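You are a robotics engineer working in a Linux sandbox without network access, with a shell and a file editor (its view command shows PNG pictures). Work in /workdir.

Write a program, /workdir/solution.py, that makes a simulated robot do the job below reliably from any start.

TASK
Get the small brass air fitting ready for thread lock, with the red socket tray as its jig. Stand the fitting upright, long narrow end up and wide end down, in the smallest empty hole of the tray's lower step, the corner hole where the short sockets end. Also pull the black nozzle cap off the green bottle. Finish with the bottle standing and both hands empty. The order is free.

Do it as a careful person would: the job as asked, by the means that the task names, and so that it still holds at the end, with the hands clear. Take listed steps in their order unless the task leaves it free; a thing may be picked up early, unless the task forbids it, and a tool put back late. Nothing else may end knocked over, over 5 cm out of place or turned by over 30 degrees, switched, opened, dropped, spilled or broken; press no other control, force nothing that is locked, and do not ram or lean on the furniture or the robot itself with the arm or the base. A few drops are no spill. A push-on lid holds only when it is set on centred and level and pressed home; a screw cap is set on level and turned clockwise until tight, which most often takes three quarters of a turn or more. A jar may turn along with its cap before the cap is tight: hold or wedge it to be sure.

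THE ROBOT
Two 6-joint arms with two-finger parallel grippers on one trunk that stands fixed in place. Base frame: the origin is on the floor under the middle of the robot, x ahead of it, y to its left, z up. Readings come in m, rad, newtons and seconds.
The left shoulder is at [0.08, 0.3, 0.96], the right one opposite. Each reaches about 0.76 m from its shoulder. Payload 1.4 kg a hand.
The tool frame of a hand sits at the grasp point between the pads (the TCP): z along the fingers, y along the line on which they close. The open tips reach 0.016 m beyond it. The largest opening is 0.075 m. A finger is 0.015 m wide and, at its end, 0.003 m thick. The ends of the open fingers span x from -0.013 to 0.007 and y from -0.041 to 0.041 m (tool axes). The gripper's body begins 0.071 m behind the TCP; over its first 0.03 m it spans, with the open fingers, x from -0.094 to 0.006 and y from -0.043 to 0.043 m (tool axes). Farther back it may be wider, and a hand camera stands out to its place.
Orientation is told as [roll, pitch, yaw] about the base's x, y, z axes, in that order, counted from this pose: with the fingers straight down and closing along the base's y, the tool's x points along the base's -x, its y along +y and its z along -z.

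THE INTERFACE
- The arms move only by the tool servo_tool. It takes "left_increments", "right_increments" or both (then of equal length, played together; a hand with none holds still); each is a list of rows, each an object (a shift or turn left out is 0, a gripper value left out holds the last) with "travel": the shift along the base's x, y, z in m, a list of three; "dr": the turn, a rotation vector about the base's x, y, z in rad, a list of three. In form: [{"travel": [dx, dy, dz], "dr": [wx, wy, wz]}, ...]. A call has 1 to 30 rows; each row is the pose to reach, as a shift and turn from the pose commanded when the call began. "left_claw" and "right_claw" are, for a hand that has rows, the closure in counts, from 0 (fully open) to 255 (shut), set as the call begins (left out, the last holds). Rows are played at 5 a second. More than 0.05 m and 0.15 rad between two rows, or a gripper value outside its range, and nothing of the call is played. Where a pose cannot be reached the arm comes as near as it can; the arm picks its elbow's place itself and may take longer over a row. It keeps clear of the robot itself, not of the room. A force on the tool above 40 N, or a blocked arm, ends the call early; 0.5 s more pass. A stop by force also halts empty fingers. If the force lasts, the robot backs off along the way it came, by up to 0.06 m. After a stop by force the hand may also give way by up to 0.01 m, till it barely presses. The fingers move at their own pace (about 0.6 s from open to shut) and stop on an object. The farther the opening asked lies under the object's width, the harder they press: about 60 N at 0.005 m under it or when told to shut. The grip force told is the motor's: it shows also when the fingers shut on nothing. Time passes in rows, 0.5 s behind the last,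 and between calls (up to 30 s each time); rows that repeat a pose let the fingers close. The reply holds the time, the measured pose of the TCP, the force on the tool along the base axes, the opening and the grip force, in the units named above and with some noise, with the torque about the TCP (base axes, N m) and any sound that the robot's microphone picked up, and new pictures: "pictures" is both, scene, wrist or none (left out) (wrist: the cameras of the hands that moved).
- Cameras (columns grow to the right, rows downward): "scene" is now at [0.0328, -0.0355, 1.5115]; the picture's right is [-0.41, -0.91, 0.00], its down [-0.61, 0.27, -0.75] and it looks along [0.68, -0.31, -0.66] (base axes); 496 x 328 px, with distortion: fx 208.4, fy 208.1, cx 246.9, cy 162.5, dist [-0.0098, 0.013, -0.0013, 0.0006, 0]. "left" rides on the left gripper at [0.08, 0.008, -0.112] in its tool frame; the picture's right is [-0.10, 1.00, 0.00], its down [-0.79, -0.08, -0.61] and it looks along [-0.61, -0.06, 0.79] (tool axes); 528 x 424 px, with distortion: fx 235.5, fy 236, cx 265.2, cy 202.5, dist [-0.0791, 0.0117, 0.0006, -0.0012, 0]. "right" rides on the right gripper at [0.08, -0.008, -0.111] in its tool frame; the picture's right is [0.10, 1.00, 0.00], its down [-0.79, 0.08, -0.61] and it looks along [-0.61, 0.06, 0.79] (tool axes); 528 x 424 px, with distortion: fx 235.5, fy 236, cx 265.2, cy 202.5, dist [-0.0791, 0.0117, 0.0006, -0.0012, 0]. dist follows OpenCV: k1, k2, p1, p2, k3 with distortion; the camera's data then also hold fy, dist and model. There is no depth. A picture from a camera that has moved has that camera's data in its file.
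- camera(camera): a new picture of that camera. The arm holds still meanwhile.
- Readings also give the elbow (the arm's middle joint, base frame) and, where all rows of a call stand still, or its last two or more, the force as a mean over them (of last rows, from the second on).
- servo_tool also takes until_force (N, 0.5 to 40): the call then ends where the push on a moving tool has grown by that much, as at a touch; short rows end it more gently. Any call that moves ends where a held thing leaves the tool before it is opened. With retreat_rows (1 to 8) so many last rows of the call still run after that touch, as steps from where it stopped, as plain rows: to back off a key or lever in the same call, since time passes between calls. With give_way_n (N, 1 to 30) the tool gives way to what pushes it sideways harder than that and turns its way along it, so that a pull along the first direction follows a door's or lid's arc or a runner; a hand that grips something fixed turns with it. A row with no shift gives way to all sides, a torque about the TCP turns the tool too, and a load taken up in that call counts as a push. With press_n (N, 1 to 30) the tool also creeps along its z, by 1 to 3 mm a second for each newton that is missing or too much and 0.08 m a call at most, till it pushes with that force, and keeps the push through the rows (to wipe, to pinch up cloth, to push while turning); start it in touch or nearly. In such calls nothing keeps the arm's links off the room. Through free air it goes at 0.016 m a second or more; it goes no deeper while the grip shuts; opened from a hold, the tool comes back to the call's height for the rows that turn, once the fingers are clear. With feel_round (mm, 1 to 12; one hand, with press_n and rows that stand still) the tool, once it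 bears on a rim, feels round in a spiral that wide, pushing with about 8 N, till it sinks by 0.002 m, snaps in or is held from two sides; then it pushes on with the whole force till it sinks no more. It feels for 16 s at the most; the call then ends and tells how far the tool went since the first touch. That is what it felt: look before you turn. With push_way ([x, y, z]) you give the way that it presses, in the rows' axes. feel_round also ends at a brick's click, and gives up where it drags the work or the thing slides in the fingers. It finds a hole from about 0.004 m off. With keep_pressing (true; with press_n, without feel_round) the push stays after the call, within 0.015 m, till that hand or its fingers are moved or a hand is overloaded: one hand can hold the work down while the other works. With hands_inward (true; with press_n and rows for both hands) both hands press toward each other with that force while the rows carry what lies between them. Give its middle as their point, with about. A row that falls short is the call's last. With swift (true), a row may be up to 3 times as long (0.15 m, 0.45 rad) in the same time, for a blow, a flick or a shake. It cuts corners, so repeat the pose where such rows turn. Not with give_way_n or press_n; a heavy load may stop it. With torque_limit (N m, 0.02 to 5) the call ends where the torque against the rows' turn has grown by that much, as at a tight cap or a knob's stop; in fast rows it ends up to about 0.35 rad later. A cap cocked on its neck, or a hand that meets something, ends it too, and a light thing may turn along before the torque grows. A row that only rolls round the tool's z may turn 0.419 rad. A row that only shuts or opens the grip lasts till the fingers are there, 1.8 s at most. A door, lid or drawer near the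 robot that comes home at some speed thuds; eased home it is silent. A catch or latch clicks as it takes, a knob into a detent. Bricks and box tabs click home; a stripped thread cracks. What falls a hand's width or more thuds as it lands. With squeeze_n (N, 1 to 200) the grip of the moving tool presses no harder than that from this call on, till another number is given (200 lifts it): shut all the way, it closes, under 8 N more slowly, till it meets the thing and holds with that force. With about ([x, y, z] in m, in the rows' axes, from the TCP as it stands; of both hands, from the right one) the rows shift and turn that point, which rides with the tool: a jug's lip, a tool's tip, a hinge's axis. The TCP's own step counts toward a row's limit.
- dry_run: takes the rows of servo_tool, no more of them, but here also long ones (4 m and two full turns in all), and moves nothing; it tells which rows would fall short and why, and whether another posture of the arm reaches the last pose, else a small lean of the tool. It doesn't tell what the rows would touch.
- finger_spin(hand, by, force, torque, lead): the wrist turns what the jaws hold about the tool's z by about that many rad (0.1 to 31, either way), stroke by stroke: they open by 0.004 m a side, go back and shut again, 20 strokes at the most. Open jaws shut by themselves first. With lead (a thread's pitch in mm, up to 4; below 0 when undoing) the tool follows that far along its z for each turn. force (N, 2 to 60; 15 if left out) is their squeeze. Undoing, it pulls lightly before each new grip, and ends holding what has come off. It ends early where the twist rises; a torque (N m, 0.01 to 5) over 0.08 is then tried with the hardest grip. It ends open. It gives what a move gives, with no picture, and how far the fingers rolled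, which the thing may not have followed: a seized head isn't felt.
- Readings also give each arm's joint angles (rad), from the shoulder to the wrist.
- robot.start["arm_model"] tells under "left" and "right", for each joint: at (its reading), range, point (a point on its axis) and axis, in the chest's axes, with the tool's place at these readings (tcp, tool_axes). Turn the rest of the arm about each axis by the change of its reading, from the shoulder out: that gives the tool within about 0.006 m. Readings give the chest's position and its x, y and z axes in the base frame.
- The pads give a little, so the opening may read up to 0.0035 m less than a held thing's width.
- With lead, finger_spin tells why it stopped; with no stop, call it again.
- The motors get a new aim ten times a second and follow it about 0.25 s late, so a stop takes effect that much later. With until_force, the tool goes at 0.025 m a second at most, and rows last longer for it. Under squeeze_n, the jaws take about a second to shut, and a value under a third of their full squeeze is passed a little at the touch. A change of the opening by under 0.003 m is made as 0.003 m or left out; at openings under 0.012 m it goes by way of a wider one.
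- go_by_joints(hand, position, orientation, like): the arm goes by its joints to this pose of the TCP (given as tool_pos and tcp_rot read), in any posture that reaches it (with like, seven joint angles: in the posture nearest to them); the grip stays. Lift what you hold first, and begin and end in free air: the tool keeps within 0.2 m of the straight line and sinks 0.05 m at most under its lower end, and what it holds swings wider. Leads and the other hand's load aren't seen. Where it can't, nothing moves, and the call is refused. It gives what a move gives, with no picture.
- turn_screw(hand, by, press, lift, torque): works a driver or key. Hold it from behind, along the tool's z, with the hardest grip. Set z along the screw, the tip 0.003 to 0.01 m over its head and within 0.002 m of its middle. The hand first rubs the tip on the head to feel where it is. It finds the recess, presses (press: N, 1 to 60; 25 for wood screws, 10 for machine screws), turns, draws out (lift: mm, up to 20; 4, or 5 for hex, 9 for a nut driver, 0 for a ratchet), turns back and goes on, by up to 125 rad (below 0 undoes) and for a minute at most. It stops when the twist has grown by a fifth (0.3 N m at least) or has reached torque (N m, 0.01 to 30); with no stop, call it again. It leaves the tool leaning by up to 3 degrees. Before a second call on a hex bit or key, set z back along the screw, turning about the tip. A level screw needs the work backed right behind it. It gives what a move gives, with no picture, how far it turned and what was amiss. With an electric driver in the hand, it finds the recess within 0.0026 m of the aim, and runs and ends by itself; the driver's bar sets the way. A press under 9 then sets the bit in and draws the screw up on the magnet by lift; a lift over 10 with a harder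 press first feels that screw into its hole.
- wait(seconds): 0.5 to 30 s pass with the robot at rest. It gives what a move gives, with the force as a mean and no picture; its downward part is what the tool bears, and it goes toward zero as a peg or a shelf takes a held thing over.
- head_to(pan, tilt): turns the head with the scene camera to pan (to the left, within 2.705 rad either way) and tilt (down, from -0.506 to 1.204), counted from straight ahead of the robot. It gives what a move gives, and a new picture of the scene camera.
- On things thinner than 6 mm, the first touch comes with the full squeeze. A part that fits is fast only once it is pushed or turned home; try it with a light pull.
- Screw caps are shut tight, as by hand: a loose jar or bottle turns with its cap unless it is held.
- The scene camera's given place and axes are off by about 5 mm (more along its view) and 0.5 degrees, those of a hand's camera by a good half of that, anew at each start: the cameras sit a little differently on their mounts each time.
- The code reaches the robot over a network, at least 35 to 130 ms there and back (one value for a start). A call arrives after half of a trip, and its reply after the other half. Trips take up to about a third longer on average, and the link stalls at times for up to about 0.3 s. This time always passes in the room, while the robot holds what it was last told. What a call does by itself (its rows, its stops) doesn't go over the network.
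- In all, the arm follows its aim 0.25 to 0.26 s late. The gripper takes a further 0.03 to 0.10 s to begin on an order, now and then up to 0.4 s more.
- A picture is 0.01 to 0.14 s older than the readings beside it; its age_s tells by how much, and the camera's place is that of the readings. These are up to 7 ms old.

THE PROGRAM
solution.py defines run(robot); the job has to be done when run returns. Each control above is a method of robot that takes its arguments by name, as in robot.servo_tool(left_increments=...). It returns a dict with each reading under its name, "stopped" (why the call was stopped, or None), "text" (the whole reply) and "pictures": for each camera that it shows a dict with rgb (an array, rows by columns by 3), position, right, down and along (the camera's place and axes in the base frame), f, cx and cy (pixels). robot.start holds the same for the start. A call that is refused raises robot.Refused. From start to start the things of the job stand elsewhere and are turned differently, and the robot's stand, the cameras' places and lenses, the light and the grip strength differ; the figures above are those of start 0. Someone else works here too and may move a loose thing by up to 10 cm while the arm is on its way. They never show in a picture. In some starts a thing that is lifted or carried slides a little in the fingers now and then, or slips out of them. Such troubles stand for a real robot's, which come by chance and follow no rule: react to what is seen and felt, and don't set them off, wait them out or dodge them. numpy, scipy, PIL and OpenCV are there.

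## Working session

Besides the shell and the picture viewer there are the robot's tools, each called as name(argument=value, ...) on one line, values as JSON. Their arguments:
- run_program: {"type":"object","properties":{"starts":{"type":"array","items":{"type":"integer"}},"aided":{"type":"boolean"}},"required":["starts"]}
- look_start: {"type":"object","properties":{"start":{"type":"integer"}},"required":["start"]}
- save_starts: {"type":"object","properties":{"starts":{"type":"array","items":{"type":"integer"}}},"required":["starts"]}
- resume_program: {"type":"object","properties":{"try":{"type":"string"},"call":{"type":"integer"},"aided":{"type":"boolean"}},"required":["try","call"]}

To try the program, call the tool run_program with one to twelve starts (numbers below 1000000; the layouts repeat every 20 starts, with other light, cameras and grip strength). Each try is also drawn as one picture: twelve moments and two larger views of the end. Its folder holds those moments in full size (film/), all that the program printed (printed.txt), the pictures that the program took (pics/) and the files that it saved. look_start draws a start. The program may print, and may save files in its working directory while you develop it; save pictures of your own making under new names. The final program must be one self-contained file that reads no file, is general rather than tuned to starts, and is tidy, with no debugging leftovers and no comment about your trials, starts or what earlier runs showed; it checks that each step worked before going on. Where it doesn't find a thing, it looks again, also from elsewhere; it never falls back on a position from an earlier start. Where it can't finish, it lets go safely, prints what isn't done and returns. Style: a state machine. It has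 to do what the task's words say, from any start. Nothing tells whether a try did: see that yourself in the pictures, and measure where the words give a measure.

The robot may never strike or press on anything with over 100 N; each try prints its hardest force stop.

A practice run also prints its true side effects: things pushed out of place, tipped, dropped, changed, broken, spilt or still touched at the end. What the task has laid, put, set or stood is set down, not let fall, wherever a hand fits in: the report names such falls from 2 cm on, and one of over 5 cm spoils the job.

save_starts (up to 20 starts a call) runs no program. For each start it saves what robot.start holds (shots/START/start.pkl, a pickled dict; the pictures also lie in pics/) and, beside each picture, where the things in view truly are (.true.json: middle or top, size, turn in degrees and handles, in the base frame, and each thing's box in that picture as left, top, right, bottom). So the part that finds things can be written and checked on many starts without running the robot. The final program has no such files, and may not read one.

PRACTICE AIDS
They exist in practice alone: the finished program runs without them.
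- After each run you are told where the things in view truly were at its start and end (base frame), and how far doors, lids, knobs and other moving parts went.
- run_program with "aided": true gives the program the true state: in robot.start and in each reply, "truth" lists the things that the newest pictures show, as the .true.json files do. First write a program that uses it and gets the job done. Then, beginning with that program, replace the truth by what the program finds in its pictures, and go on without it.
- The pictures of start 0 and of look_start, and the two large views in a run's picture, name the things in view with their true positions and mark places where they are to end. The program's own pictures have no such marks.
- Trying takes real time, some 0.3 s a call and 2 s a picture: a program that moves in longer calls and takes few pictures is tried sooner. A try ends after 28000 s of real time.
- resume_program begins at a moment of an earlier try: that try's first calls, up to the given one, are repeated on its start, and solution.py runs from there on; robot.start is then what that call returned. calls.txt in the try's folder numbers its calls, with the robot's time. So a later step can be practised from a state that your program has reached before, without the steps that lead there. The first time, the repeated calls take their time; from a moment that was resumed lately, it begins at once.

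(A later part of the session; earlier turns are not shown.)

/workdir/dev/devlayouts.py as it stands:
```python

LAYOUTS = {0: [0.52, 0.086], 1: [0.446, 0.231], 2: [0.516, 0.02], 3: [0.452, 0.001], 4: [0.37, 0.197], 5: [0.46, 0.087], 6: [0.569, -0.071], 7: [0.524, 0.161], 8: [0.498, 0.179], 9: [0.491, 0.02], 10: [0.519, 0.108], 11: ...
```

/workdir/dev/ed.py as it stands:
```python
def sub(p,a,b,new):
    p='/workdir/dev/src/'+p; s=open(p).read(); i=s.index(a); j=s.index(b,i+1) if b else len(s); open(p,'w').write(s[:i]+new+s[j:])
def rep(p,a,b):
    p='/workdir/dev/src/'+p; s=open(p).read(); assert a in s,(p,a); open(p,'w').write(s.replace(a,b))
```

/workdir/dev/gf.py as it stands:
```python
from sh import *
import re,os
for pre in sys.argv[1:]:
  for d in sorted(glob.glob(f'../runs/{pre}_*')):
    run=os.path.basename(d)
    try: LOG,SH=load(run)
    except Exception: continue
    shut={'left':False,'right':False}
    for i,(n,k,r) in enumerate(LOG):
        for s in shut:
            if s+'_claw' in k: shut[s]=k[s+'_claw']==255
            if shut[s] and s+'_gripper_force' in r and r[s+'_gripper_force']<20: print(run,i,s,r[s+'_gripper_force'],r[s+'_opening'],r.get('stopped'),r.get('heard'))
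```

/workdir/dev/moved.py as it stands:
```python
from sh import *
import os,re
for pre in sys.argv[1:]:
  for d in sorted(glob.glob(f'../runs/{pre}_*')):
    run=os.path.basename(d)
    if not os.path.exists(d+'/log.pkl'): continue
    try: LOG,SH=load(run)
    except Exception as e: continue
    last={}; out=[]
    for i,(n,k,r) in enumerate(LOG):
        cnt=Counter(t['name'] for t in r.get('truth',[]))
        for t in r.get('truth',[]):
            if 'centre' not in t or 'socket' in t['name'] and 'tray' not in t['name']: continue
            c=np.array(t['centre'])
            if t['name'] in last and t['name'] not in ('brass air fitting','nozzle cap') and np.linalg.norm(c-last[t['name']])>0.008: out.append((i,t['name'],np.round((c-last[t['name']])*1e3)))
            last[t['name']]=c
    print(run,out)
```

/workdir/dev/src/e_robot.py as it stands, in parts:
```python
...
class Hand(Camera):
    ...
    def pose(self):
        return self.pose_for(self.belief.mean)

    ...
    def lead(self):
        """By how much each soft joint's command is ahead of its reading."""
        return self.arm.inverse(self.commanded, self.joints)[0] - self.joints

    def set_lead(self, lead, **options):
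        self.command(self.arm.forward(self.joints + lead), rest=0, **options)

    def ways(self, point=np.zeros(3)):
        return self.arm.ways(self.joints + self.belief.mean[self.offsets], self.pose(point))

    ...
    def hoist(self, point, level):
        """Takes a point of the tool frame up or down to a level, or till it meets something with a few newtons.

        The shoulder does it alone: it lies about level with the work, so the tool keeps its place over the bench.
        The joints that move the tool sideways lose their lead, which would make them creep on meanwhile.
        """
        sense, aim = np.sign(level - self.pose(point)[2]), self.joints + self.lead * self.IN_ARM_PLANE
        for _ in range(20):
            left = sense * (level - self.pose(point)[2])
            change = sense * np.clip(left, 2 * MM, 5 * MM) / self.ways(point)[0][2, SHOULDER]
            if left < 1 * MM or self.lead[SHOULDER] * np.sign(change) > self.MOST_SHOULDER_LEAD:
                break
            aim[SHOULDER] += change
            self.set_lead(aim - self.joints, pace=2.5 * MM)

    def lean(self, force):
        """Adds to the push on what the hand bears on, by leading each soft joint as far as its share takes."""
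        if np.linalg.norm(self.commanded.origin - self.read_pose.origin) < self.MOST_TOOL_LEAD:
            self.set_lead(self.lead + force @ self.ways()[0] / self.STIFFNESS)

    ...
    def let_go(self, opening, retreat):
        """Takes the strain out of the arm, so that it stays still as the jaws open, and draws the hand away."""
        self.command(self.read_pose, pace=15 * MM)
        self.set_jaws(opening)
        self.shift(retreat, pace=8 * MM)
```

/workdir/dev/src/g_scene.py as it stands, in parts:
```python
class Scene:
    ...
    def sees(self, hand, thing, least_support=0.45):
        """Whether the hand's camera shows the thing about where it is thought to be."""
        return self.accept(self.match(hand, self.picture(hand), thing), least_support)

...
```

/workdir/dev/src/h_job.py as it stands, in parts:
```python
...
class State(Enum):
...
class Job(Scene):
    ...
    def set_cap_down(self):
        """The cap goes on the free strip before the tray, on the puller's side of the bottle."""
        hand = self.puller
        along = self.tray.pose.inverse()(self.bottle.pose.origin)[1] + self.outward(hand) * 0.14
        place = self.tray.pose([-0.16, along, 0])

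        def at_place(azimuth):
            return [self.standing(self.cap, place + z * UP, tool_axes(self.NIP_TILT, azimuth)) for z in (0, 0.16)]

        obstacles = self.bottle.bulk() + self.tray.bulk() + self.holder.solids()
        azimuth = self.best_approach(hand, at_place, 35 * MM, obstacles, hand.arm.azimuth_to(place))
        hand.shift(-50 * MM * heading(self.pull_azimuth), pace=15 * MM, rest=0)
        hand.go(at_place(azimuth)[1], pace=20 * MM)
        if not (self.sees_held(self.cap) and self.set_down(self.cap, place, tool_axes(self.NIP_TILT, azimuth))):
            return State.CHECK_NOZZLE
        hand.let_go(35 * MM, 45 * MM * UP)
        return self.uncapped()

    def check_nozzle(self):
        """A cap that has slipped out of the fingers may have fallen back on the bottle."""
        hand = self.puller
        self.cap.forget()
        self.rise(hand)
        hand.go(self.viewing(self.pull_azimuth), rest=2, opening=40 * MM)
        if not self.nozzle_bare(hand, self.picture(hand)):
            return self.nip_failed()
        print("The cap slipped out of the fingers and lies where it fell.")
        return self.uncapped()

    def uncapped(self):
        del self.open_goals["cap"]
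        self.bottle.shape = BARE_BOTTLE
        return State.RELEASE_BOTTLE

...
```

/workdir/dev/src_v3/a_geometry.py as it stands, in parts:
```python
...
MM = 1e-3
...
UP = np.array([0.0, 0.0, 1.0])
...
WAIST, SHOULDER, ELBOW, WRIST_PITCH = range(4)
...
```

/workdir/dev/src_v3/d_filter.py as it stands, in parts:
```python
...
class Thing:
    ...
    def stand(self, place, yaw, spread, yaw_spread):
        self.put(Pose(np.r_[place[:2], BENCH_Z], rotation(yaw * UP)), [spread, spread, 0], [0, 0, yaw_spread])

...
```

```bash
cd /workdir/dev; python3 - <<'EOF'
from ed import *
sub('e_robot.py','        sense, aim = np.sign(level','    def lean','''        first, aim = self.pose(point), self.joints + self.lead * self.IN_ARM_PLANE
        sense = np.sign(level - first[2])
        for _ in range(20):
            left, aside = sense * (level - self.pose(point)[2]), np.hypot(*(self.pose(point) - first)[:2])
            change = sense * np.clip(left, 2 * MM, 5 * MM) / self.ways(point)[0][2, SHOULDER]
            strained = self.lead[SHOULDER] * np.sign(change) > self.MOST_SHOULDER_LEAD
            if left < 1 * MM or strained or aside > left + 3 * MM:
                break
            aim[SHOULDER] += change
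            self.set_lead(aim - self.joints, pace=2.5 * MM)

''')
rep('e_robot.py','"""Takes a point of the tool frame up or down to a level, or till it meets something with a few newtons.','"""Takes a point of the tool frame up or down to a level, or till it meets something and the arm gives.')
rep('h_job.py','''        hand.let_go(35 * MM, 45 * MM * UP)
        return self.uncapped()
''','''        hand.let_go(35 * MM, 45 * MM * UP)
        self.cap.stand(self.cap.pose.origin, 0, 6 * MM, 0)
        return self.uncapped() if self.sees(hand, self.cap) else State.CHECK_NOZZLE
''')
rep('h_job.py','print("The cap slipped out of the fingers and lies where it fell.")','print("The cap is off the bottle, but it was not seen standing on the bench.")')
EOF
./build.sh devlog.py devjob.py; grep -n "def hoist" -A18 src/e_robot.py
```

```text
181:    def hoist(self, point, level):
182-        """Takes a point of the tool frame up or down to a level, or till it meets something and the arm gives.
183-
184-        The shoulder does it alone: it lies about level with the work, so the tool keeps its place over the bench.
185-        The joints that move the tool sideways lose their lead, which would make them creep on meanwhile.
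186-        """
187-        first, aim = self.pose(point), self.joints + self.lead * self.IN_ARM_PLANE
188-        sense = np.sign(level - first[2])
189-        for _ in range(20):
190-            left, aside = sense * (level - self.pose(point)[2]), np.hypot(*(self.pose(point) - first)[:2])
191-            change = sense * np.clip(left, 2 * MM, 5 * MM) / self.ways(point)[0][2, SHOULDER]
192-            strained = self.lead[SHOULDER] * np.sign(change) > self.MOST_SHOULDER_LEAD
193-            if left < 1 * MM or strained or aside > left + 3 * MM:
194-                break
195-            aim[SHOULDER] += change
196-            self.set_lead(aim - self.joints, pace=2.5 * MM)
197-
198-    def lean(self, force):
199-        """Adds to the push on what the hand bears on, by leading each soft joint as far as its share takes."""
```

run_program(starts=[11100,12221,13342,14463,15584,16605,17728,18849,19971,20092,21116,22239], aided=true)

```text
start 11100: the program ran to its end; ended at 182 s after 126 calls; force stops 0; side effects: none; picture: runs/022_start11100/film.png
truly, at the start (base frame, m): brass air fitting middle [0.567, -0.335, 0.913], turned 58.0 degrees; red tray front row 1/4 hole top [0.637, -0.176, 0.904], turned -105.0 degrees; thread lock bottle middle [0.52, 0.086, 0.975], turned 80.0 degrees; nozzle cap middle [0.52, 0.086, 1.039], turned 80.0 degrees; short socket middle [0.643, -0.156, 0.917], turned -111.0 degrees; short socket middle [0.649, -0.136, 0.917], turned -131.0 degrees; short socket middle [0.654, -0.116, 0.917], turned -107.0 degrees; short socket middle [0.66, -0.095, 0.917], turned -139.0 degrees; short socket middle [0.668, -0.074, 0.918], turned -35.0 degrees; large drive adapter middle [0.743, -0.224, 0.922], turned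 -62.0 degrees; short socket middle [0.675, -0.05, 0.918], turned -109.0 degrees
truly, at the end (base frame, m): red tray front row 1/4 hole top [0.637, -0.176, 0.904], turned -105.0 degrees; thread lock bottle middle [0.517, 0.088, 0.975], turned 81.0 degrees; grease brush middle [0.491, 0.672, 0.903], turned -82.0 degrees; tester hex middle [0.503, -0.788, 0.95], turned to 0.0 degrees (shut 0.0, open 60.0); red peak pointer middle [0.548, -0.767, 0.946], turned to 0.0 degrees (shut 0.0, open 62.0); hand ratchet middle [0.6, 0.718, 0.91], turned -90.0 degrees; nozzle cap middle [0.579, 0.217, 0.925], turned 126.0 degrees
truly, parts that move: tester hex turns from 0 (shut) to 60 (open) degrees: 0 at the start, 0 to 0 on the way, 0 at the end; red peak pointer turns from 0 (shut) to 62 (open) degrees: 0 at the start, 0 to 0 on the way, 0 at the end
FINDf REACf GRIPf CARRf INSEf RELEf CHECf FINDb LOOKb PLANh HOLDb NIP_c PULLc SET_d RELEb CHECb | Done.

start 12221: the program ran to its end; ended at 178 s after 135 calls; force stops 0; side effects: none; picture: runs/022_start12221/film.png
truly, at the start (base frame, m): brass air fitting middle [0.503, -0.213, 0.913], turned 67.0 degrees; red tray front row 1/4 hole top [0.637, -0.076, 0.904], turned -105.0 degrees; thread lock bottle middle [0.446, 0.231, 0.975], turned 88.0 degrees; nozzle cap middle [0.446, 0.231, 1.039], turned 88.0 degrees; short socket middle [0.643, -0.056, 0.917], turned -111.0 degrees; short socket middle [0.649, -0.036, 0.917], turned -131.0 degrees; short socket middle [0.691, 0.104, 0.918], turned -103.0 degrees; short socket middle [0.683, 0.076, 0.918], turned -105.0 degrees; tester hex middle [0.503, -0.688, 0.95], turned to 0.0 degrees (shut 0.0, open 60.0); red peak pointer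 middle [0.548, -0.667, 0.946], turned to 0.0 degrees (shut 0.0, open 62.0); short socket middle [0.675, 0.05, 0.918], turned -109.0 degrees
truly, at the end (base frame, m): red tray front row 1/4 hole top [0.637, -0.076, 0.904], turned -105.0 degrees; thread lock bottle middle [0.443, 0.233, 0.975], turned 88.0 degrees; tester hex middle [0.503, -0.688, 0.95], turned to 0.0 degrees (shut 0.0, open 60.0); red peak pointer middle [0.548, -0.667, 0.946], turned to 0.0 degrees (shut 0.0, open 62.0); grease brush middle [0.491, 0.772, 0.903], turned -82.0 degrees; nozzle cap middle [0.587, 0.343, 0.925], turned 140.0 degrees
truly, parts that move: tester hex turns from 0 (shut) to 60 (open) degrees: 0 at the start, 0 to 0 on the way, 0 at the end; red peak pointer turns from 0 (shut) to 62 (open) degrees: 0 at the start, 0 to 0 on the way, 0 at the end; universal joint head turns from -28 (shut) to 28 (open) degrees: 13 at the start, 13 to 13 on the way, 13 at the end
FINDf REACf GRIPf CARRf INSEf RELEf CHECf FINDb LOOKb PLANh HOLDb NIP_c PULLc SET_d RELEb CHECb | Done.

start 13342: the program ran to its end; ended at 180 s after 136 calls; force stops 0; side effects: none; picture: runs/022_start13342/film.png
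truly, at the start (base frame, m): brass air fitting middle [0.506, -0.372, 0.913], turned 156.0 degrees; red tray front row 1/4 hole top [0.637, -0.176, 0.904], turned -105.0 degrees; thread lock bottle middle [0.516, 0.02, 0.975], turned 1.0 degrees; tester hex middle [0.503, -0.788, 0.95], turned to 0.0 degrees (shut 0.0, open 60.0); red peak pointer middle [0.548, -0.767, 0.946], turned to 0.0 degrees (shut 0.0, open 62.0); nozzle cap middle [0.516, 0.02, 1.039], turned 1.0 degrees; grease brush middle [0.491, 0.672, 0.903], turned -82.0 degrees
truly, at the end (base frame, m): red tray front row 1/4 hole top [0.637, -0.176, 0.904], turned -105.0 degrees; thread lock bottle middle [0.515, 0.021, 0.975], turned 0.0 degrees; grease brush middle [0.491, 0.672, 0.903], turned -82.0 degrees; tester hex middle [0.503, -0.788, 0.95], turned to 0.0 degrees (shut 0.0, open 60.0); red peak pointer middle [0.548, -0.767, 0.946], turned to 0.0 degrees (shut 0.0, open 62.0); hand ratchet middle [0.6, 0.718, 0.91], turned -90.0 degrees
truly, parts that move: tester hex turns from 0 (shut) to 60 (open) degrees: 0 at the start, 0 to 0 on the way, 0 at the end; red peak pointer turns from 0 (shut) to 62 (open) degrees: 0 at the start, 0 to 0 on the way, 0 at the end
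FINDf REACf GRIPf CARRf INSEf RELEf CHECf FINDb LOOKb PLANh HOLDb NIP_c PULLc SET_d RELEb CHECb | Done.

start 14463: the program ran to its end; ended at 177 s after 129 calls; force stops 0; side effects: none; picture: runs/022_start14463/film.png
truly, at the start (base frame, m): brass air fitting middle [0.531, -0.161, 0.913], turned 10.0 degrees; red tray front row 1/4 hole top [0.587, -0.126, 0.904], turned -105.0 degrees; thread lock bottle middle [0.452, 0.001, 0.975], turned -93.0 degrees; nozzle cap middle [0.452, 0.001, 1.039], turned -93.0 degrees; tester hex middle [0.453, -0.738, 0.95], turned to 0.0 degrees (shut 0.0, open 60.0); red peak pointer middle [0.498, -0.717, 0.946], turned to 0.0 degrees (shut 0.0, open 62.0); short socket middle [0.641, 0.054, 0.918], turned -103.0 degrees; short socket middle [0.633, 0.026, 0.918], turned -105.0 degrees; deep socket middle [0.719, 0.17, 0.935], turned 45.0 degrees; deep socket middle [0.714, 0.15, 0.935], turned 15.0 degrees; deep socket middle [0.708, 0.129, 0.935], turned 95.0 degrees
truly, at the end (base frame, m): brass air fitting middle [0.586, -0.127, 0.917], turned -3.0 degrees; red tray front row 1/4 hole top [0.587, -0.126, 0.904], turned -105.0 degrees; thread lock bottle middle [0.451, 0.002, 0.975], turned -101.0 degrees; tester hex middle [0.453, -0.738, 0.95], turned to 0.0 degrees (shut 0.0, open 60.0); grease brush middle [0.441, 0.722, 0.903], turned -82.0 degrees; red peak pointer middle [0.498, -0.717, 0.946], turned to 0.0 degrees (shut 0.0, open 62.0); hand ratchet middle [0.55, 0.768, 0.91], turned -90.0 degrees; battery pack middle [0.68, 0.649, 0.921], turned 97.0 degrees
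truly, parts that move: tester hex turns from 0 (shut) to 60 (open) degrees: 0 at the start, 0 to 0 on the way, 0 at the end; red peak pointer turns from 0 (shut) to 62 (open) degrees: 0 at the start, 0 to 0 on the way, 0 at the end
FINDf REACf GRIPf CARRf INSEf RELEf CHECf FINDb LOOKb PLANh HOLDb NIP_c PULLc SET_d RELEb CHECb | Done.

start 15584: the program ran to its end; ended at 169 s after 124 calls; force stops 0; side effects: none; picture: runs/022_start15584/film.png
truly, at the start (base frame, m): brass air fitting middle [0.531, -0.05, 0.913], turned -43.0 degrees; red tray front row 1/4 hole top [0.587, 0.024, 0.904], turned -105.0 degrees; thread lock bottle middle [0.37, 0.197, 0.975], turned 8.0 degrees; nozzle cap middle [0.37, 0.197, 1.039], turned 8.0 degrees; tester hex middle [0.453, -0.588, 0.95], turned to 0.0 degrees (shut 0.0, open 60.0); red peak pointer middle [0.498, -0.567, 0.946], turned to 0.0 degrees (shut 0.0, open 62.0); short socket middle [0.641, 0.204, 0.918], turned -103.0 degrees; short socket middle [0.633, 0.176, 0.918], turned -105.0 degrees; short socket middle [0.625, 0.15, 0.918], turned -109.0 degrees; short socket middle [0.618, 0.126, 0.918], turned -35.0 degrees; short socket middle [0.61, 0.105, 0.917], turned -139.0 degrees; short socket middle [0.604, 0.084, 0.917], turned -107.0 degrees; socket tray middle [0.654, 0.182, 0.919], turned -105.0 degrees; short socket middle [0.599, 0.064, 0.917], turned -131.0 degrees; short socket middle [0.593, 0.044, 0.917], turned -111.0 degrees; deep socket middle [0.678, 0.185, 0.935], turned -113.0 degrees
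truly, at the end (base frame, m): brass air fitting middle [0.587, 0.024, 0.917], turned -66.0 degrees; red tray front row 1/4 hole top [0.587, 0.024, 0.904], turned -105.0 degrees; thread lock bottle middle [0.367, 0.198, 0.975], turned 8.0 degrees; tester hex middle [0.453, -0.588, 0.95], turned to 0.0 degrees (shut 0.0, open 60.0); red peak pointer middle [0.498, -0.567, 0.946], turned to 0.0 degrees (shut 0.0, open 62.0); nozzle cap middle [0.502, 0.309, 0.925], turned 48.0 degrees
truly, parts that move: tester hex turns from 0 (shut) to 60 (open) degrees: 0 at the start, 0 to 0 on the way, 0 at the end; red peak pointer turns from 0 (shut) to 62 (open) degrees: 0 at the start, 0 to 0 on the way, 0 at the end
FINDf REACf GRIPf CARRf INSEf RELEf CHECf FINDb LOOKb PLANh HOLDb NIP_c PULLc SET_d RELEb CHECb | Done.

start 16605: the program ran to its end; ended at 179 s after 138 calls; force stops 0; side effects: none; picture: runs/022_start16605/film.png
truly, at the start (base frame, m): brass air fitting middle [0.548, -0.369, 0.913], turned 136.0 degrees; red tray front row 1/4 hole top [0.637, -0.176, 0.904], turned -105.0 degrees; thread lock bottle middle [0.46, 0.087, 0.975], turned 161.0 degrees; nozzle cap middle [0.46, 0.087, 1.039], turned 161.0 degrees; tester hex middle [0.503, -0.788, 0.95], turned to 0.0 degrees (shut 0.0, open 60.0); red peak pointer middle [0.548, -0.767, 0.946], turned to 0.0 degrees (shut 0.0, open 62.0)
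truly, at the end (base frame, m): brass air fitting middle [0.636, -0.177, 0.917], turned 159.0 degrees; red tray front row 1/4 hole top [0.637, -0.176, 0.904], turned -105.0 degrees; thread lock bottle middle [0.458, 0.089, 0.975], turned 161.0 degrees; grease brush middle [0.491, 0.672, 0.903], turned -82.0 degrees; tester hex middle [0.503, -0.788, 0.95], turned to 0.0 degrees (shut 0.0, open 60.0); red peak pointer middle [0.548, -0.767, 0.946], turned to 0.0 degrees (shut 0.0, open 62.0); hand ratchet middle [0.6, 0.718, 0.91], turned -90.0 degrees; nozzle cap middle [0.573, 0.201, 0.925], turned -148.0 degrees
truly, parts that move: tester hex turns from 0 (shut) to 60 (open) degrees: 0 at the start, 0 to 0 on the way, 0 at the end; red peak pointer turns from 0 (shut) to 62 (open) degrees: 0 at the start, 0 to 0 on the way, 0 at the end
FINDf REACf GRIPf CARRf INSEf RELEf CHECf FINDb LOOKb PLANh HOLDb NIP_c PULLc SET_d RELEb CHECb | Done.

start 17728: the program ran to its end; ended at 174 s after 129 calls; force stops 0; side effects: none; picture: runs/022_start17728/film.png
truly, at the start (base frame, m): brass air fitting middle [0.579, -0.141, 0.913], turned 63.0 degrees; red tray front row 1/4 hole top [0.637, -0.126, 0.904], turned -105.0 degrees; thread lock bottle middle [0.498, 0.179, 0.975], turned 89.0 degrees; nozzle cap middle [0.498, 0.179, 1.039], turned 89.0 degrees; short socket middle [0.643, -0.106, 0.917], turned -111.0 degrees; short socket middle [0.649, -0.086, 0.917], turned -131.0 degrees; short socket middle [0.654, -0.066, 0.917], turned -107.0 degrees; short socket middle [0.66, -0.045, 0.917], turned -139.0 degrees
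truly, at the end (base frame, m): red tray front row 1/4 hole top [0.638, -0.126, 0.904], turned -105.0 degrees; thread lock bottle middle [0.493, 0.18, 0.975], turned 90.0 degrees; tester hex middle [0.503, -0.738, 0.95], turned to 0.0 degrees (shut 0.0, open 60.0); grease brush middle [0.491, 0.722, 0.903], turned -82.0 degrees; red peak pointer middle [0.548, -0.717, 0.946], turned to 0.0 degrees (shut 0.0, open 62.0); nozzle cap middle [0.592, 0.302, 0.925], turned 135.0 degrees; hand ratchet middle [0.6, 0.768, 0.91], turned -90.0 degrees
truly, parts that move: tester hex turns from 0 (shut) to 60 (open) degrees: 0 at the start, 0 to 0 on the way, 0 at the end; red peak pointer turns from 0 (shut) to 62 (open) degrees: 0 at the start, 0 to 0 on the way, 0 at the end
FINDf REACf GRIPf CARRf INSEf RELEf CHECf FINDb LOOKb PLANh HOLDb NIP_c PULLc SET_d RELEb CHECb | Done.

start 18849: the program ran to its end; ended at 181 s after 143 calls; force stops 0; side effects: none; picture: runs/022_start18849/film.png
truly, at the start (base frame, m): brass air fitting middle [0.531, -0.257, 0.913], turned 174.0 degrees; red tray front row 1/4 hole top [0.587, -0.176, 0.904], turned -105.0 degrees; thread lock bottle middle [0.491, 0.02, 0.975], turned 10.0 degrees; nozzle cap middle [0.491, 0.02, 1.039], turned 10.0 degrees; tester hex middle [0.453, -0.788, 0.95], turned to 0.0 degrees (shut 0.0, open 60.0); red peak pointer middle [0.498, -0.767, 0.946], turned to 0.0 degrees (shut 0.0, open 62.0); grease brush middle [0.441, 0.672, 0.903], turned -82.0 degrees
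truly, at the end (base frame, m): red tray front row 1/4 hole top [0.587, -0.176, 0.904], turned -105.0 degrees; thread lock bottle middle [0.489, 0.018, 0.975], turned 10.0 degrees; grease brush middle [0.441, 0.672, 0.903], turned -82.0 degrees; tester hex middle [0.453, -0.788, 0.95], turned to 0.0 degrees (shut 0.0, open 60.0); red peak pointer middle [0.498, -0.767, 0.946], turned to 0.0 degrees (shut 0.0, open 62.0); hand ratchet middle [0.55, 0.718, 0.91], turned -90.0 degrees; battery pack middle [0.68, 0.599, 0.921], turned 97.0 degrees
truly, parts that move: tester hex turns from 0 (shut) to 60 (open) degrees: 0 at the start, 0 to 0 on the way, 0 at the end; red peak pointer turns from 0 (shut) to 62 (open) degrees: 0 at the start, 0 to 0 on the way, 0 at the end
FINDf REACf GRIPf CARRf INSEf RELEf CHECf FINDb LOOKb PLANh HOLDb NIP_c PULLc SET_d RELEb CHECb | Done.

start 19971: the program ran to its end; ended at 195 s after 152 calls; force stops 0; side effects: none; picture: runs/022_start19971/film.png
truly, at the start (base frame, m): brass air fitting middle [0.536, -0.206, 0.913], turned 138.0 degrees; red tray front row 1/4 hole top [0.637, -0.076, 0.904], turned -105.0 degrees; thread lock bottle middle [0.497, 0.274, 0.975], turned -2.0 degrees; nozzle cap middle [0.497, 0.274, 1.039], turned -2.0 degrees; short socket middle [0.643, -0.056, 0.917], turned -111.0 degrees; short socket middle [0.649, -0.036, 0.917], turned -131.0 degrees; short socket middle [0.691, 0.104, 0.918], turned -103.0 degrees; short socket middle [0.683, 0.076, 0.918], turned -105.0 degrees; tester hex middle [0.503, -0.688, 0.95], turned to 0.0 degrees (shut 0.0, open 60.0); red peak pointer middle [0.548, -0.667, 0.946], turned to 0.0 degrees (shut 0.0, open 62.0);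 short socket middle [0.675, 0.05, 0.918], turned -109.0 degrees; short socket middle [0.654, -0.016, 0.917], turned -107.0 degrees
truly, at the end (base frame, m): red tray front row 1/4 hole top [0.637, -0.076, 0.904], turned -105.0 degrees; thread lock bottle middle [0.497, 0.274, 0.975], turned -2.0 degrees; tester hex middle [0.503, -0.688, 0.95], turned to 0.0 degrees (shut 0.0, open 60.0); red peak pointer middle [0.548, -0.667, 0.946], turned to 0.0 degrees (shut 0.0, open 62.0); nozzle cap middle [0.605, 0.395, 0.925], turned 56.0 degrees
truly, parts that move: tester hex turns from 0 (shut) to 60 (open) degrees: 0 at the start, 0 to 0 on the way, 0 at the end; red peak pointer turns from 0 (shut) to 62 (open) degrees: 0 at the start, 0 to 0 on the way, 0 at the end
FINDf REACf GRIPf CARRf INSEf RELEf CHECf FINDb LOOKb PLANh HOLDb NIP_c PULLc SET_d RELEb CHECb | Done.

start 20092: the program ran to its end; ended at 183 s after 131 calls; force stops 0; side effects: none; picture: runs/022_start20092/film.png
truly, at the start (base frame, m): brass air fitting middle [0.586, -0.166, 0.913], turned -64.0 degrees; red tray front row 1/4 hole top [0.687, -0.126, 0.904], turned -105.0 degrees; thread lock bottle middle [0.514, 0.14, 0.975], turned 99.0 degrees; nozzle cap middle [0.514, 0.14, 1.039], turned 99.0 degrees; short socket middle [0.693, -0.106, 0.917], turned -111.0 degrees; short socket middle [0.699, -0.086, 0.917], turned -131.0 degrees
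truly, at the end (base frame, m): red tray front row 1/4 hole top [0.687, -0.126, 0.904], turned -105.0 degrees; thread lock bottle middle [0.51, 0.142, 0.975], turned 94.0 degrees; tester hex middle [0.553, -0.738, 0.95], turned to 0.0 degrees (shut 0.0, open 60.0); red peak pointer middle [0.598, -0.717, 0.946], turned to 0.0 degrees (shut 0.0, open 62.0); nozzle cap middle [0.623, 0.256, 0.925], turned 132.0 degrees
truly, parts that move: tester hex turns from 0 (shut) to 60 (open) degrees: 0 at the start, 0 to 0 on the way, 0 at the end; red peak pointer turns from 0 (shut) to 62 (open) degrees: 0 at the start, 0 to 0 on the way, 0 at the end
FINDf REACf GRIPf CARRf INSEf RELEf CHECf FINDb LOOKb PLANh HOLDb NIP_c PULLc SET_d RELEb CHECb | Done.

start 21116: the program ran to its end; ended at 172 s after 121 calls; force stops 0; side effects: none; picture: runs/022_start21116/film.png
truly, at the start (base frame, m): brass air fitting middle [0.533, -0.285, 0.913], turned -22.0 degrees; red tray front row 1/4 hole top [0.637, -0.126, 0.904], turned -105.0 degrees; thread lock bottle middle [0.423, 0.143, 0.975], turned -65.0 degrees; nozzle cap middle [0.423, 0.143, 1.039], turned -65.0 degrees; short socket middle [0.643, -0.106, 0.917], turned -111.0 degrees; short socket middle [0.649, -0.086, 0.917], turned -131.0 degrees; short socket middle [0.654, -0.066, 0.917], turned -107.0 degrees; short socket middle [0.66, -0.045, 0.917], turned -139.0 degrees; small drive adapter middle [0.737, -0.195, 0.917], turned -64.0 degrees
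truly, at the end (base frame, m): brass air fitting middle [0.636, -0.126, 0.917], turned -18.0 degrees; red tray front row 1/4 hole top [0.637, -0.126, 0.904], turned -105.0 degrees; thread lock bottle middle [0.418, 0.141, 0.975], turned -81.0 degrees; tester hex middle [0.503, -0.738, 0.95], turned to 0.0 degrees (shut 0.0, open 60.0); red peak pointer middle [0.548, -0.717, 0.946], turned to 0.0 degrees (shut 0.0, open 62.0); nozzle cap middle [0.571, 0.247, 0.925], turned -50.0 degrees
truly, parts that move: tester hex turns from 0 (shut) to 60 (open) degrees: 0 at the start, 0 to 0 on the way, 0 at the end; red peak pointer turns from 0 (shut) to 62 (open) degrees: 0 at the start, 0 to 0 on the way, 0 at the end
FINDf REACf GRIPf CARRf INSEf RELEf CHECf FINDb LOOKb PLANh HOLDb NIP_c PULLc SET_d RELEb CHECb | Done.

start 22239: the program ran to its end; ended at 180 s after 132 calls; force stops 0; side effects: none; picture: runs/022_start22239/film.png
truly, at the start (base frame, m): brass air fitting middle [0.509, -0.253, 0.913], turned -86.0 degrees; red tray front row 1/4 hole top [0.637, -0.126, 0.904], turned -105.0 degrees; thread lock bottle middle [0.553, 0.221, 0.975], turned 53.0 degrees; nozzle cap middle [0.553, 0.221, 1.039], turned 53.0 degrees; short socket middle [0.643, -0.106, 0.917], turned -111.0 degrees; short socket middle [0.649, -0.086, 0.917], turned -131.0 degrees; short socket middle [0.654, -0.066, 0.917], turned -107.0 degrees; short socket middle [0.66, -0.045, 0.917], turned -139.0 degrees
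truly, at the end (base frame, m): red tray front row 1/4 hole top [0.637, -0.126, 0.904], turned -105.0 degrees; thread lock bottle middle [0.55, 0.222, 0.975], turned 67.0 degrees; grease brush middle [0.491, 0.722, 0.903], turned -82.0 degrees; tester hex middle [0.503, -0.738, 0.95], turned to 0.0 degrees (shut 0.0, open 60.0); red peak pointer middle [0.548, -0.717, 0.946], turned to 0.0 degrees (shut 0.0, open 62.0); nozzle cap middle [0.607, 0.356, 0.925], turned 142.0 degrees; hand ratchet middle [0.6, 0.768, 0.91], turned -90.0 degrees
truly, parts that move: tester hex turns from 0 (shut) to 60 (open) degrees: 0 at the start, 0 to 0 on the way, 0 at the end; red peak pointer turns from 0 (shut) to 62 (open) degrees: 0 at the start, 0 to 0 on the way, 0 at the end
FINDf REACf GRIPf CARRf INSEf RELEf CHECf FINDb LOOKb PLANh HOLDb NIP_c PULLc SET_d RELEb CHECb | Done.
```

```bash
cd /workdir/dev; python3 summ.py 022 | cut -c1-170; python3 gf.py 022; python3 moved.py 022 | grep -v '\[\]' | cut -c1-200; grep -h -A2 "hoist to -1.5" ../runs/022_*/trace.txt | grep -v "tray\|^--" | paste - - | cut -c1-170
```

```text
11100  38deg tries [4.4] err [ 1.6 -0.1 -0.7] | fit [-2.  0. 13.] t0 bottle moved 4 cap z 0.925 t0 pop+12 True w
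12221  48deg tries [3.6] err [ 0.5  0.3 -0.4] | fit [-1. -1. 13.] t0 bottle moved 4 cap z 0.925 t0 pop+9 True w
13342  41deg tries [3.6] err  | fit [-1.  0. 13.] t0 bottle moved 1 cap z 0.925 t0 pop+2 True w
14463  35deg tries [2.3] err [ 0.7  0.1 -0.9] | fit [-1. -1. 13.] t0 bottle moved 1 cap z 0.925 t0 pop+2 True w
         !! 92 heard snap
15584  49deg tries [4.4] err [ 1.6  0.4 -0.7] | fit [ 0.  0. 13.] t0 bottle moved 3 cap z 0.925 t0 pop+10 True w
16605  40deg tries [3.8] err [ 0.6 -0.2  0.4] | fit [-1. -1. 13.] t0 bottle moved 3 cap z 0.925 t0 pop+12 True w
17728  42deg tries [2.5] err [ 1.8  1.  -1. ] | fit [-1. -1. 13.] t0 bottle moved 5 cap z 0.925 t0 pop+11 True w
18849  35deg tries [3.0] err [ 0.7  1.  -0.8] | fit [ 0. -2. 13.] t0 bottle moved 3 cap z 0.925 t0 pop+14 True w
19971  47deg tries [4.9] err [ 1.7  0.6 -1.7] | fit [-2. -1. 13.] t0 bottle moved 0 cap z 0.925 t0 pop+3 True w
20092  52deg tries [5.0] err [ 1.4  0.6 -0.2] | fit [-1. -1. 13.] t0 bottle moved 4 cap z 0.925 t0 pop+13 True w
21116  42deg tries [4.1] err [ 1.3 -0.2 -1.8] | fit [-1.  0. 13.] t0 bottle moved 5 cap z 0.925 t0 pop+12 True w
22239  43deg tries [2.7] err [ 0.4 -0.5 -0.9] | fit [-1.  0. 13.] t0 bottle moved 3 cap z 0.925 t0 pop+9 True w
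  103-111 hoist to -1.5 from 21.4 got -0.5 drift [ 0.6 -0.7] lead 0.026	  115 l cap ok n120 s0.98 u0.5 b-0.0 est [-56.6 389.8  25. ] tilt 0.0/0 err [ 1.4 -3.2  0. ]
  109-120 hoist to -1.5 from 22.9 got -0.3 drift [4.1 2. ] lead 0.029	  124 l cap ok n101 s0.83 u0.2 b-0.1 est [-50.5 415.7  25. ] tilt 0.0/0 err [-0.5 -3.3  0. ]
  108-121 hoist to -1.5 from 23.7 got -0.1 drift [ 5.  -2.6] lead 0.036	  125 l cap ok n90 s0.76 u0.5 b-0.2 est [-66.2 323.7  25. ] tilt 0.0/0 err [ 0.8 -2.3  0. ]
  110-114 hoist to -1.5 from 20.6 got -0.6 drift [-1.4 -0.3] lead 0.015	  118 l cap ok n109 s0.89 u0.4 b-0.2 est [-98.  261.9  25. ] tilt 0.0/0 err [ 1.  -0.1  0. ]
  99-109 hoist to -1.5 from 18.2 got 0.3 drift [ 5.7 -0.3] lead 0.029	  113 l cap ok n103 s0.84 u0.2 b-0.2 est [-84.  283.2  25. ] tilt 0.0/0 err [ 1.  -1.8  0. ]
  116-123 hoist to -1.5 from 21.8 got -0.6 drift [-0.7 -0.6] lead 0.022	  127 l cap ok n112 s0.93 u0.4 b-0.3 est [-64.8 374.   25. ] tilt 0.0/0 err [-0.8 -3.   0. ]
  102-114 hoist to -1.5 from 21.8 got 0.4 drift [ 6.3 -0.3] lead 0.031	  118 l cap ok n115 s0.94 u0.2 b-0.1 est [-35.8 426.   25. ] tilt 0.0/0 err [10.2 -2.   0. ]
  117-128 hoist to -1.5 from 17.7 got -0.4 drift [3.6 2.6] lead 0.031	  132 r cap ok n89 s0.72 u0.3 b-0.0 est [-142.7   67.    25. ] tilt 0.0/0 err [1.3 1.  0. ]
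  126-137 hoist to -1.5 from 21.9 got 0.2 drift [5.5 1.7] lead 0.035	  141 l cap ok n114 s0.93 u1.2 b0.0 est [-36.9 469.2  25. ] tilt 0.0/0 err [-4.9 -1.8  0. ]
  111-116 hoist to -1.5 from 21.0 got -0.7 drift [-2.4 -0.7] lead 0.019	  120 l cap ok n111 s0.92 u0.4 b-0.1 est [-61.8 378.9  25. ] tilt 0.0/0 err [ 2.2 -3.1  0. ]
  102-106 hoist to -1.5 from 21.8 got -0.5 drift [-2.2  0.3] lead 0.013	  110 l cap ok n116 s0.94 u0.2 b-0.1 est [-66.9 370.6  25. ] tilt 0.0/0 err [-0.9 -2.4 -0. ]
  105-117 hoist to -1.5 from 22.3 got -0.4 drift [ 4.7 -0.3] lead 0.033	  121 l cap ok n92 s0.75 u0.8 b-0.3 est [-33.2 480.3  25. ] tilt 0.0/0 err [-3.2 -1.7  0. ]
```

```bash
cd /workdir/dev && cat build.sh && ./build.sh && wc /workdir/solution.py && awk 'length>120' /workdir/solution.py | wc -l && python3 -m py_compile /workdir/solution.py && diff solution_clean_v4.py /workdir/solution.py
```

```text
#!/bin/bash
# build.sh [extra dev files...]
cd /workdir/dev; cat src/*.py "$@" > ../solution.py; python3 -m py_compile ../solution.py && rm -rf ../__pycache__
 1433  7457 67075 /workdir/solution.py
0
786c786
<         """Takes a point of the tool frame up or down to a level, or till it meets something with a few newtons.
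---
>         """Takes a point of the tool frame up or down to a level, or till it meets something and the arm gives.
791c791,792
<         sense, aim = np.sign(level - self.pose(point)[2]), self.joints + self.lead * self.IN_ARM_PLANE
---
>         first, aim = self.pose(point), self.joints + self.lead * self.IN_ARM_PLANE
>         sense = np.sign(level - first[2])
793c794
<             left = sense * (level - self.pose(point)[2])
---
>             left, aside = sense * (level - self.pose(point)[2]), np.hypot(*(self.pose(point) - first)[:2])
795c796,797
<             if left < 1 * MM or self.lead[SHOULDER] * np.sign(change) > self.MOST_SHOULDER_LEAD:
---
>             strained = self.lead[SHOULDER] * np.sign(change) > self.MOST_SHOULDER_LEAD
>             if left < 1 * MM or strained or aside > left + 3 * MM:
1400c1402,1403
<         return self.uncapped()
---
>         self.cap.stand(self.cap.pose.origin, 0, 6 * MM, 0)
>         return self.uncapped() if self.sees(hand, self.cap) else State.CHECK_NOZZLE
1410c1413
<         print("The cap slipped out of the fingers and lies where it fell.")
---
>         print("The cap is off the bottle, but it was not seen standing on the bench.")
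```

```bash
cd /workdir/dev && cat verify.py; ls /workdir /workdir/dev /workdir/dev/src
```

```text
from core import *
import sys,json,os,re
HOLES={0:(.637,-.176),1:(.637,-.076),2:(.637,-.176),3:(.587,-.126),4:(.587,.024),5:(.637,-.176),6:(.637,-.176),7:(.587,.024),8:(.637,-.126),9:(.587,-.176),10:(.587,-.176),11:(.637,-.076),12:(.687,-.126),13:(.687,-.176)}
exec(open('devlayouts.py').read())
def pic(f):
    d=json.load(open(f[:-3]+'json')); d['rgb']=np.asarray(Image.open(f).convert('RGB')); return Picture(d)
def crop(p,c,w,h,z,flip): return overlay(p,[],(c[0]-w,c[1]-h,c[0]+w,c[1]+h),z,flip)
ims=[]
for d in sorted(glob.glob(f'/workdir/runs/{sys.argv[1]}_*')):
    n=int(d.split('start')[1]); fs=sorted(glob.glob(d+'/pics/*.png')); names=[os.path.basename(f) for f in fs]
    first_left=next(i for i,x in enumerate(names) if 'left' in x and not x.startswith('000'))
    k=max(i for i in range(first_left) if 'scene' in names[i])
    while 'scene' in names[k]: k-=1
    p=pic(fs[k]); b=brassiness(p.rgb)[60:330,130:400]; b=cv2.GaussianBlur(b,(0,0),4); y,x=np.unravel_index(b.argmax(),b.shape)
    a=crop(p,(x+130,y+60),50,45,2.2,True)
    s=pic([f for f in fs if 'scene' in f][-1]); c=s.project(s.read_pose.inverse()(np.r_[LAYOUTS[n%20],0.96]))
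    e=crop(s,c,60,33,3,False)
    h=min(a.shape[0],e.shape[0]); ims.append(label(np.hstack([a[:h],e[:h]]).copy(),str(n)))
sheet(ims,3)
/workdir:
__pycache__
dev
pics
runs
shots
solution.py
start0

/workdir/dev:
ba.py
ba2.pkl
ba2.py
ba3.py
base.py
bl.py
bl2.py
build.sh
cam.py
cases.py
clear.py
clear2.py
core.py
det1.py
devins.py
devjob.py
devlayouts.py
devlog.py
devtest.py
devturn.py
drift.py
ed.py
ex1.py
ex2.py
ex3.py
ex4.py
ex5.py
ex6.py
ex7.py
ex8.py
ex9.py
fing.py
fing2.py
fing3.py
fing4.py
gf.py
h2.py
hand.py
heads.py
iktest.py
jfit.py
jr.py
lay.py
lib.py
meta.pkl
mont.py
moved.py
moved2.py
mv.py
noz.py
noz2.py
noz3.py
off1.py
off_003_start10.pkl
off_006_start3.pkl
pl.py
plans.py
plans2.py
plot.py
prof.py
pull1.py
reach.py
seat.py
sh.py
shapefit.py
show.py
side.py
sil_003_start10_right.npy
sil_006_start3_left.npy
sil_006_start3_right.npy
slides.py
solution_clean_v4.py
src
src_v0
src_v1
src_v2
src_v3
stiff.py
summ.py
sup.py
tc.pkl
tc2.pkl
tc3.pkl
tc4.pkl
tc5.pkl
traycal.py
traycal2.py
traycal3.py
traycal4.py
v1.py
verify.py

/workdir/dev/src:
a_geometry.py
b_shapes.py
c_vision.py
d_filter.py
e_robot.py
f_search.py
g_scene.py
h_job.py
```

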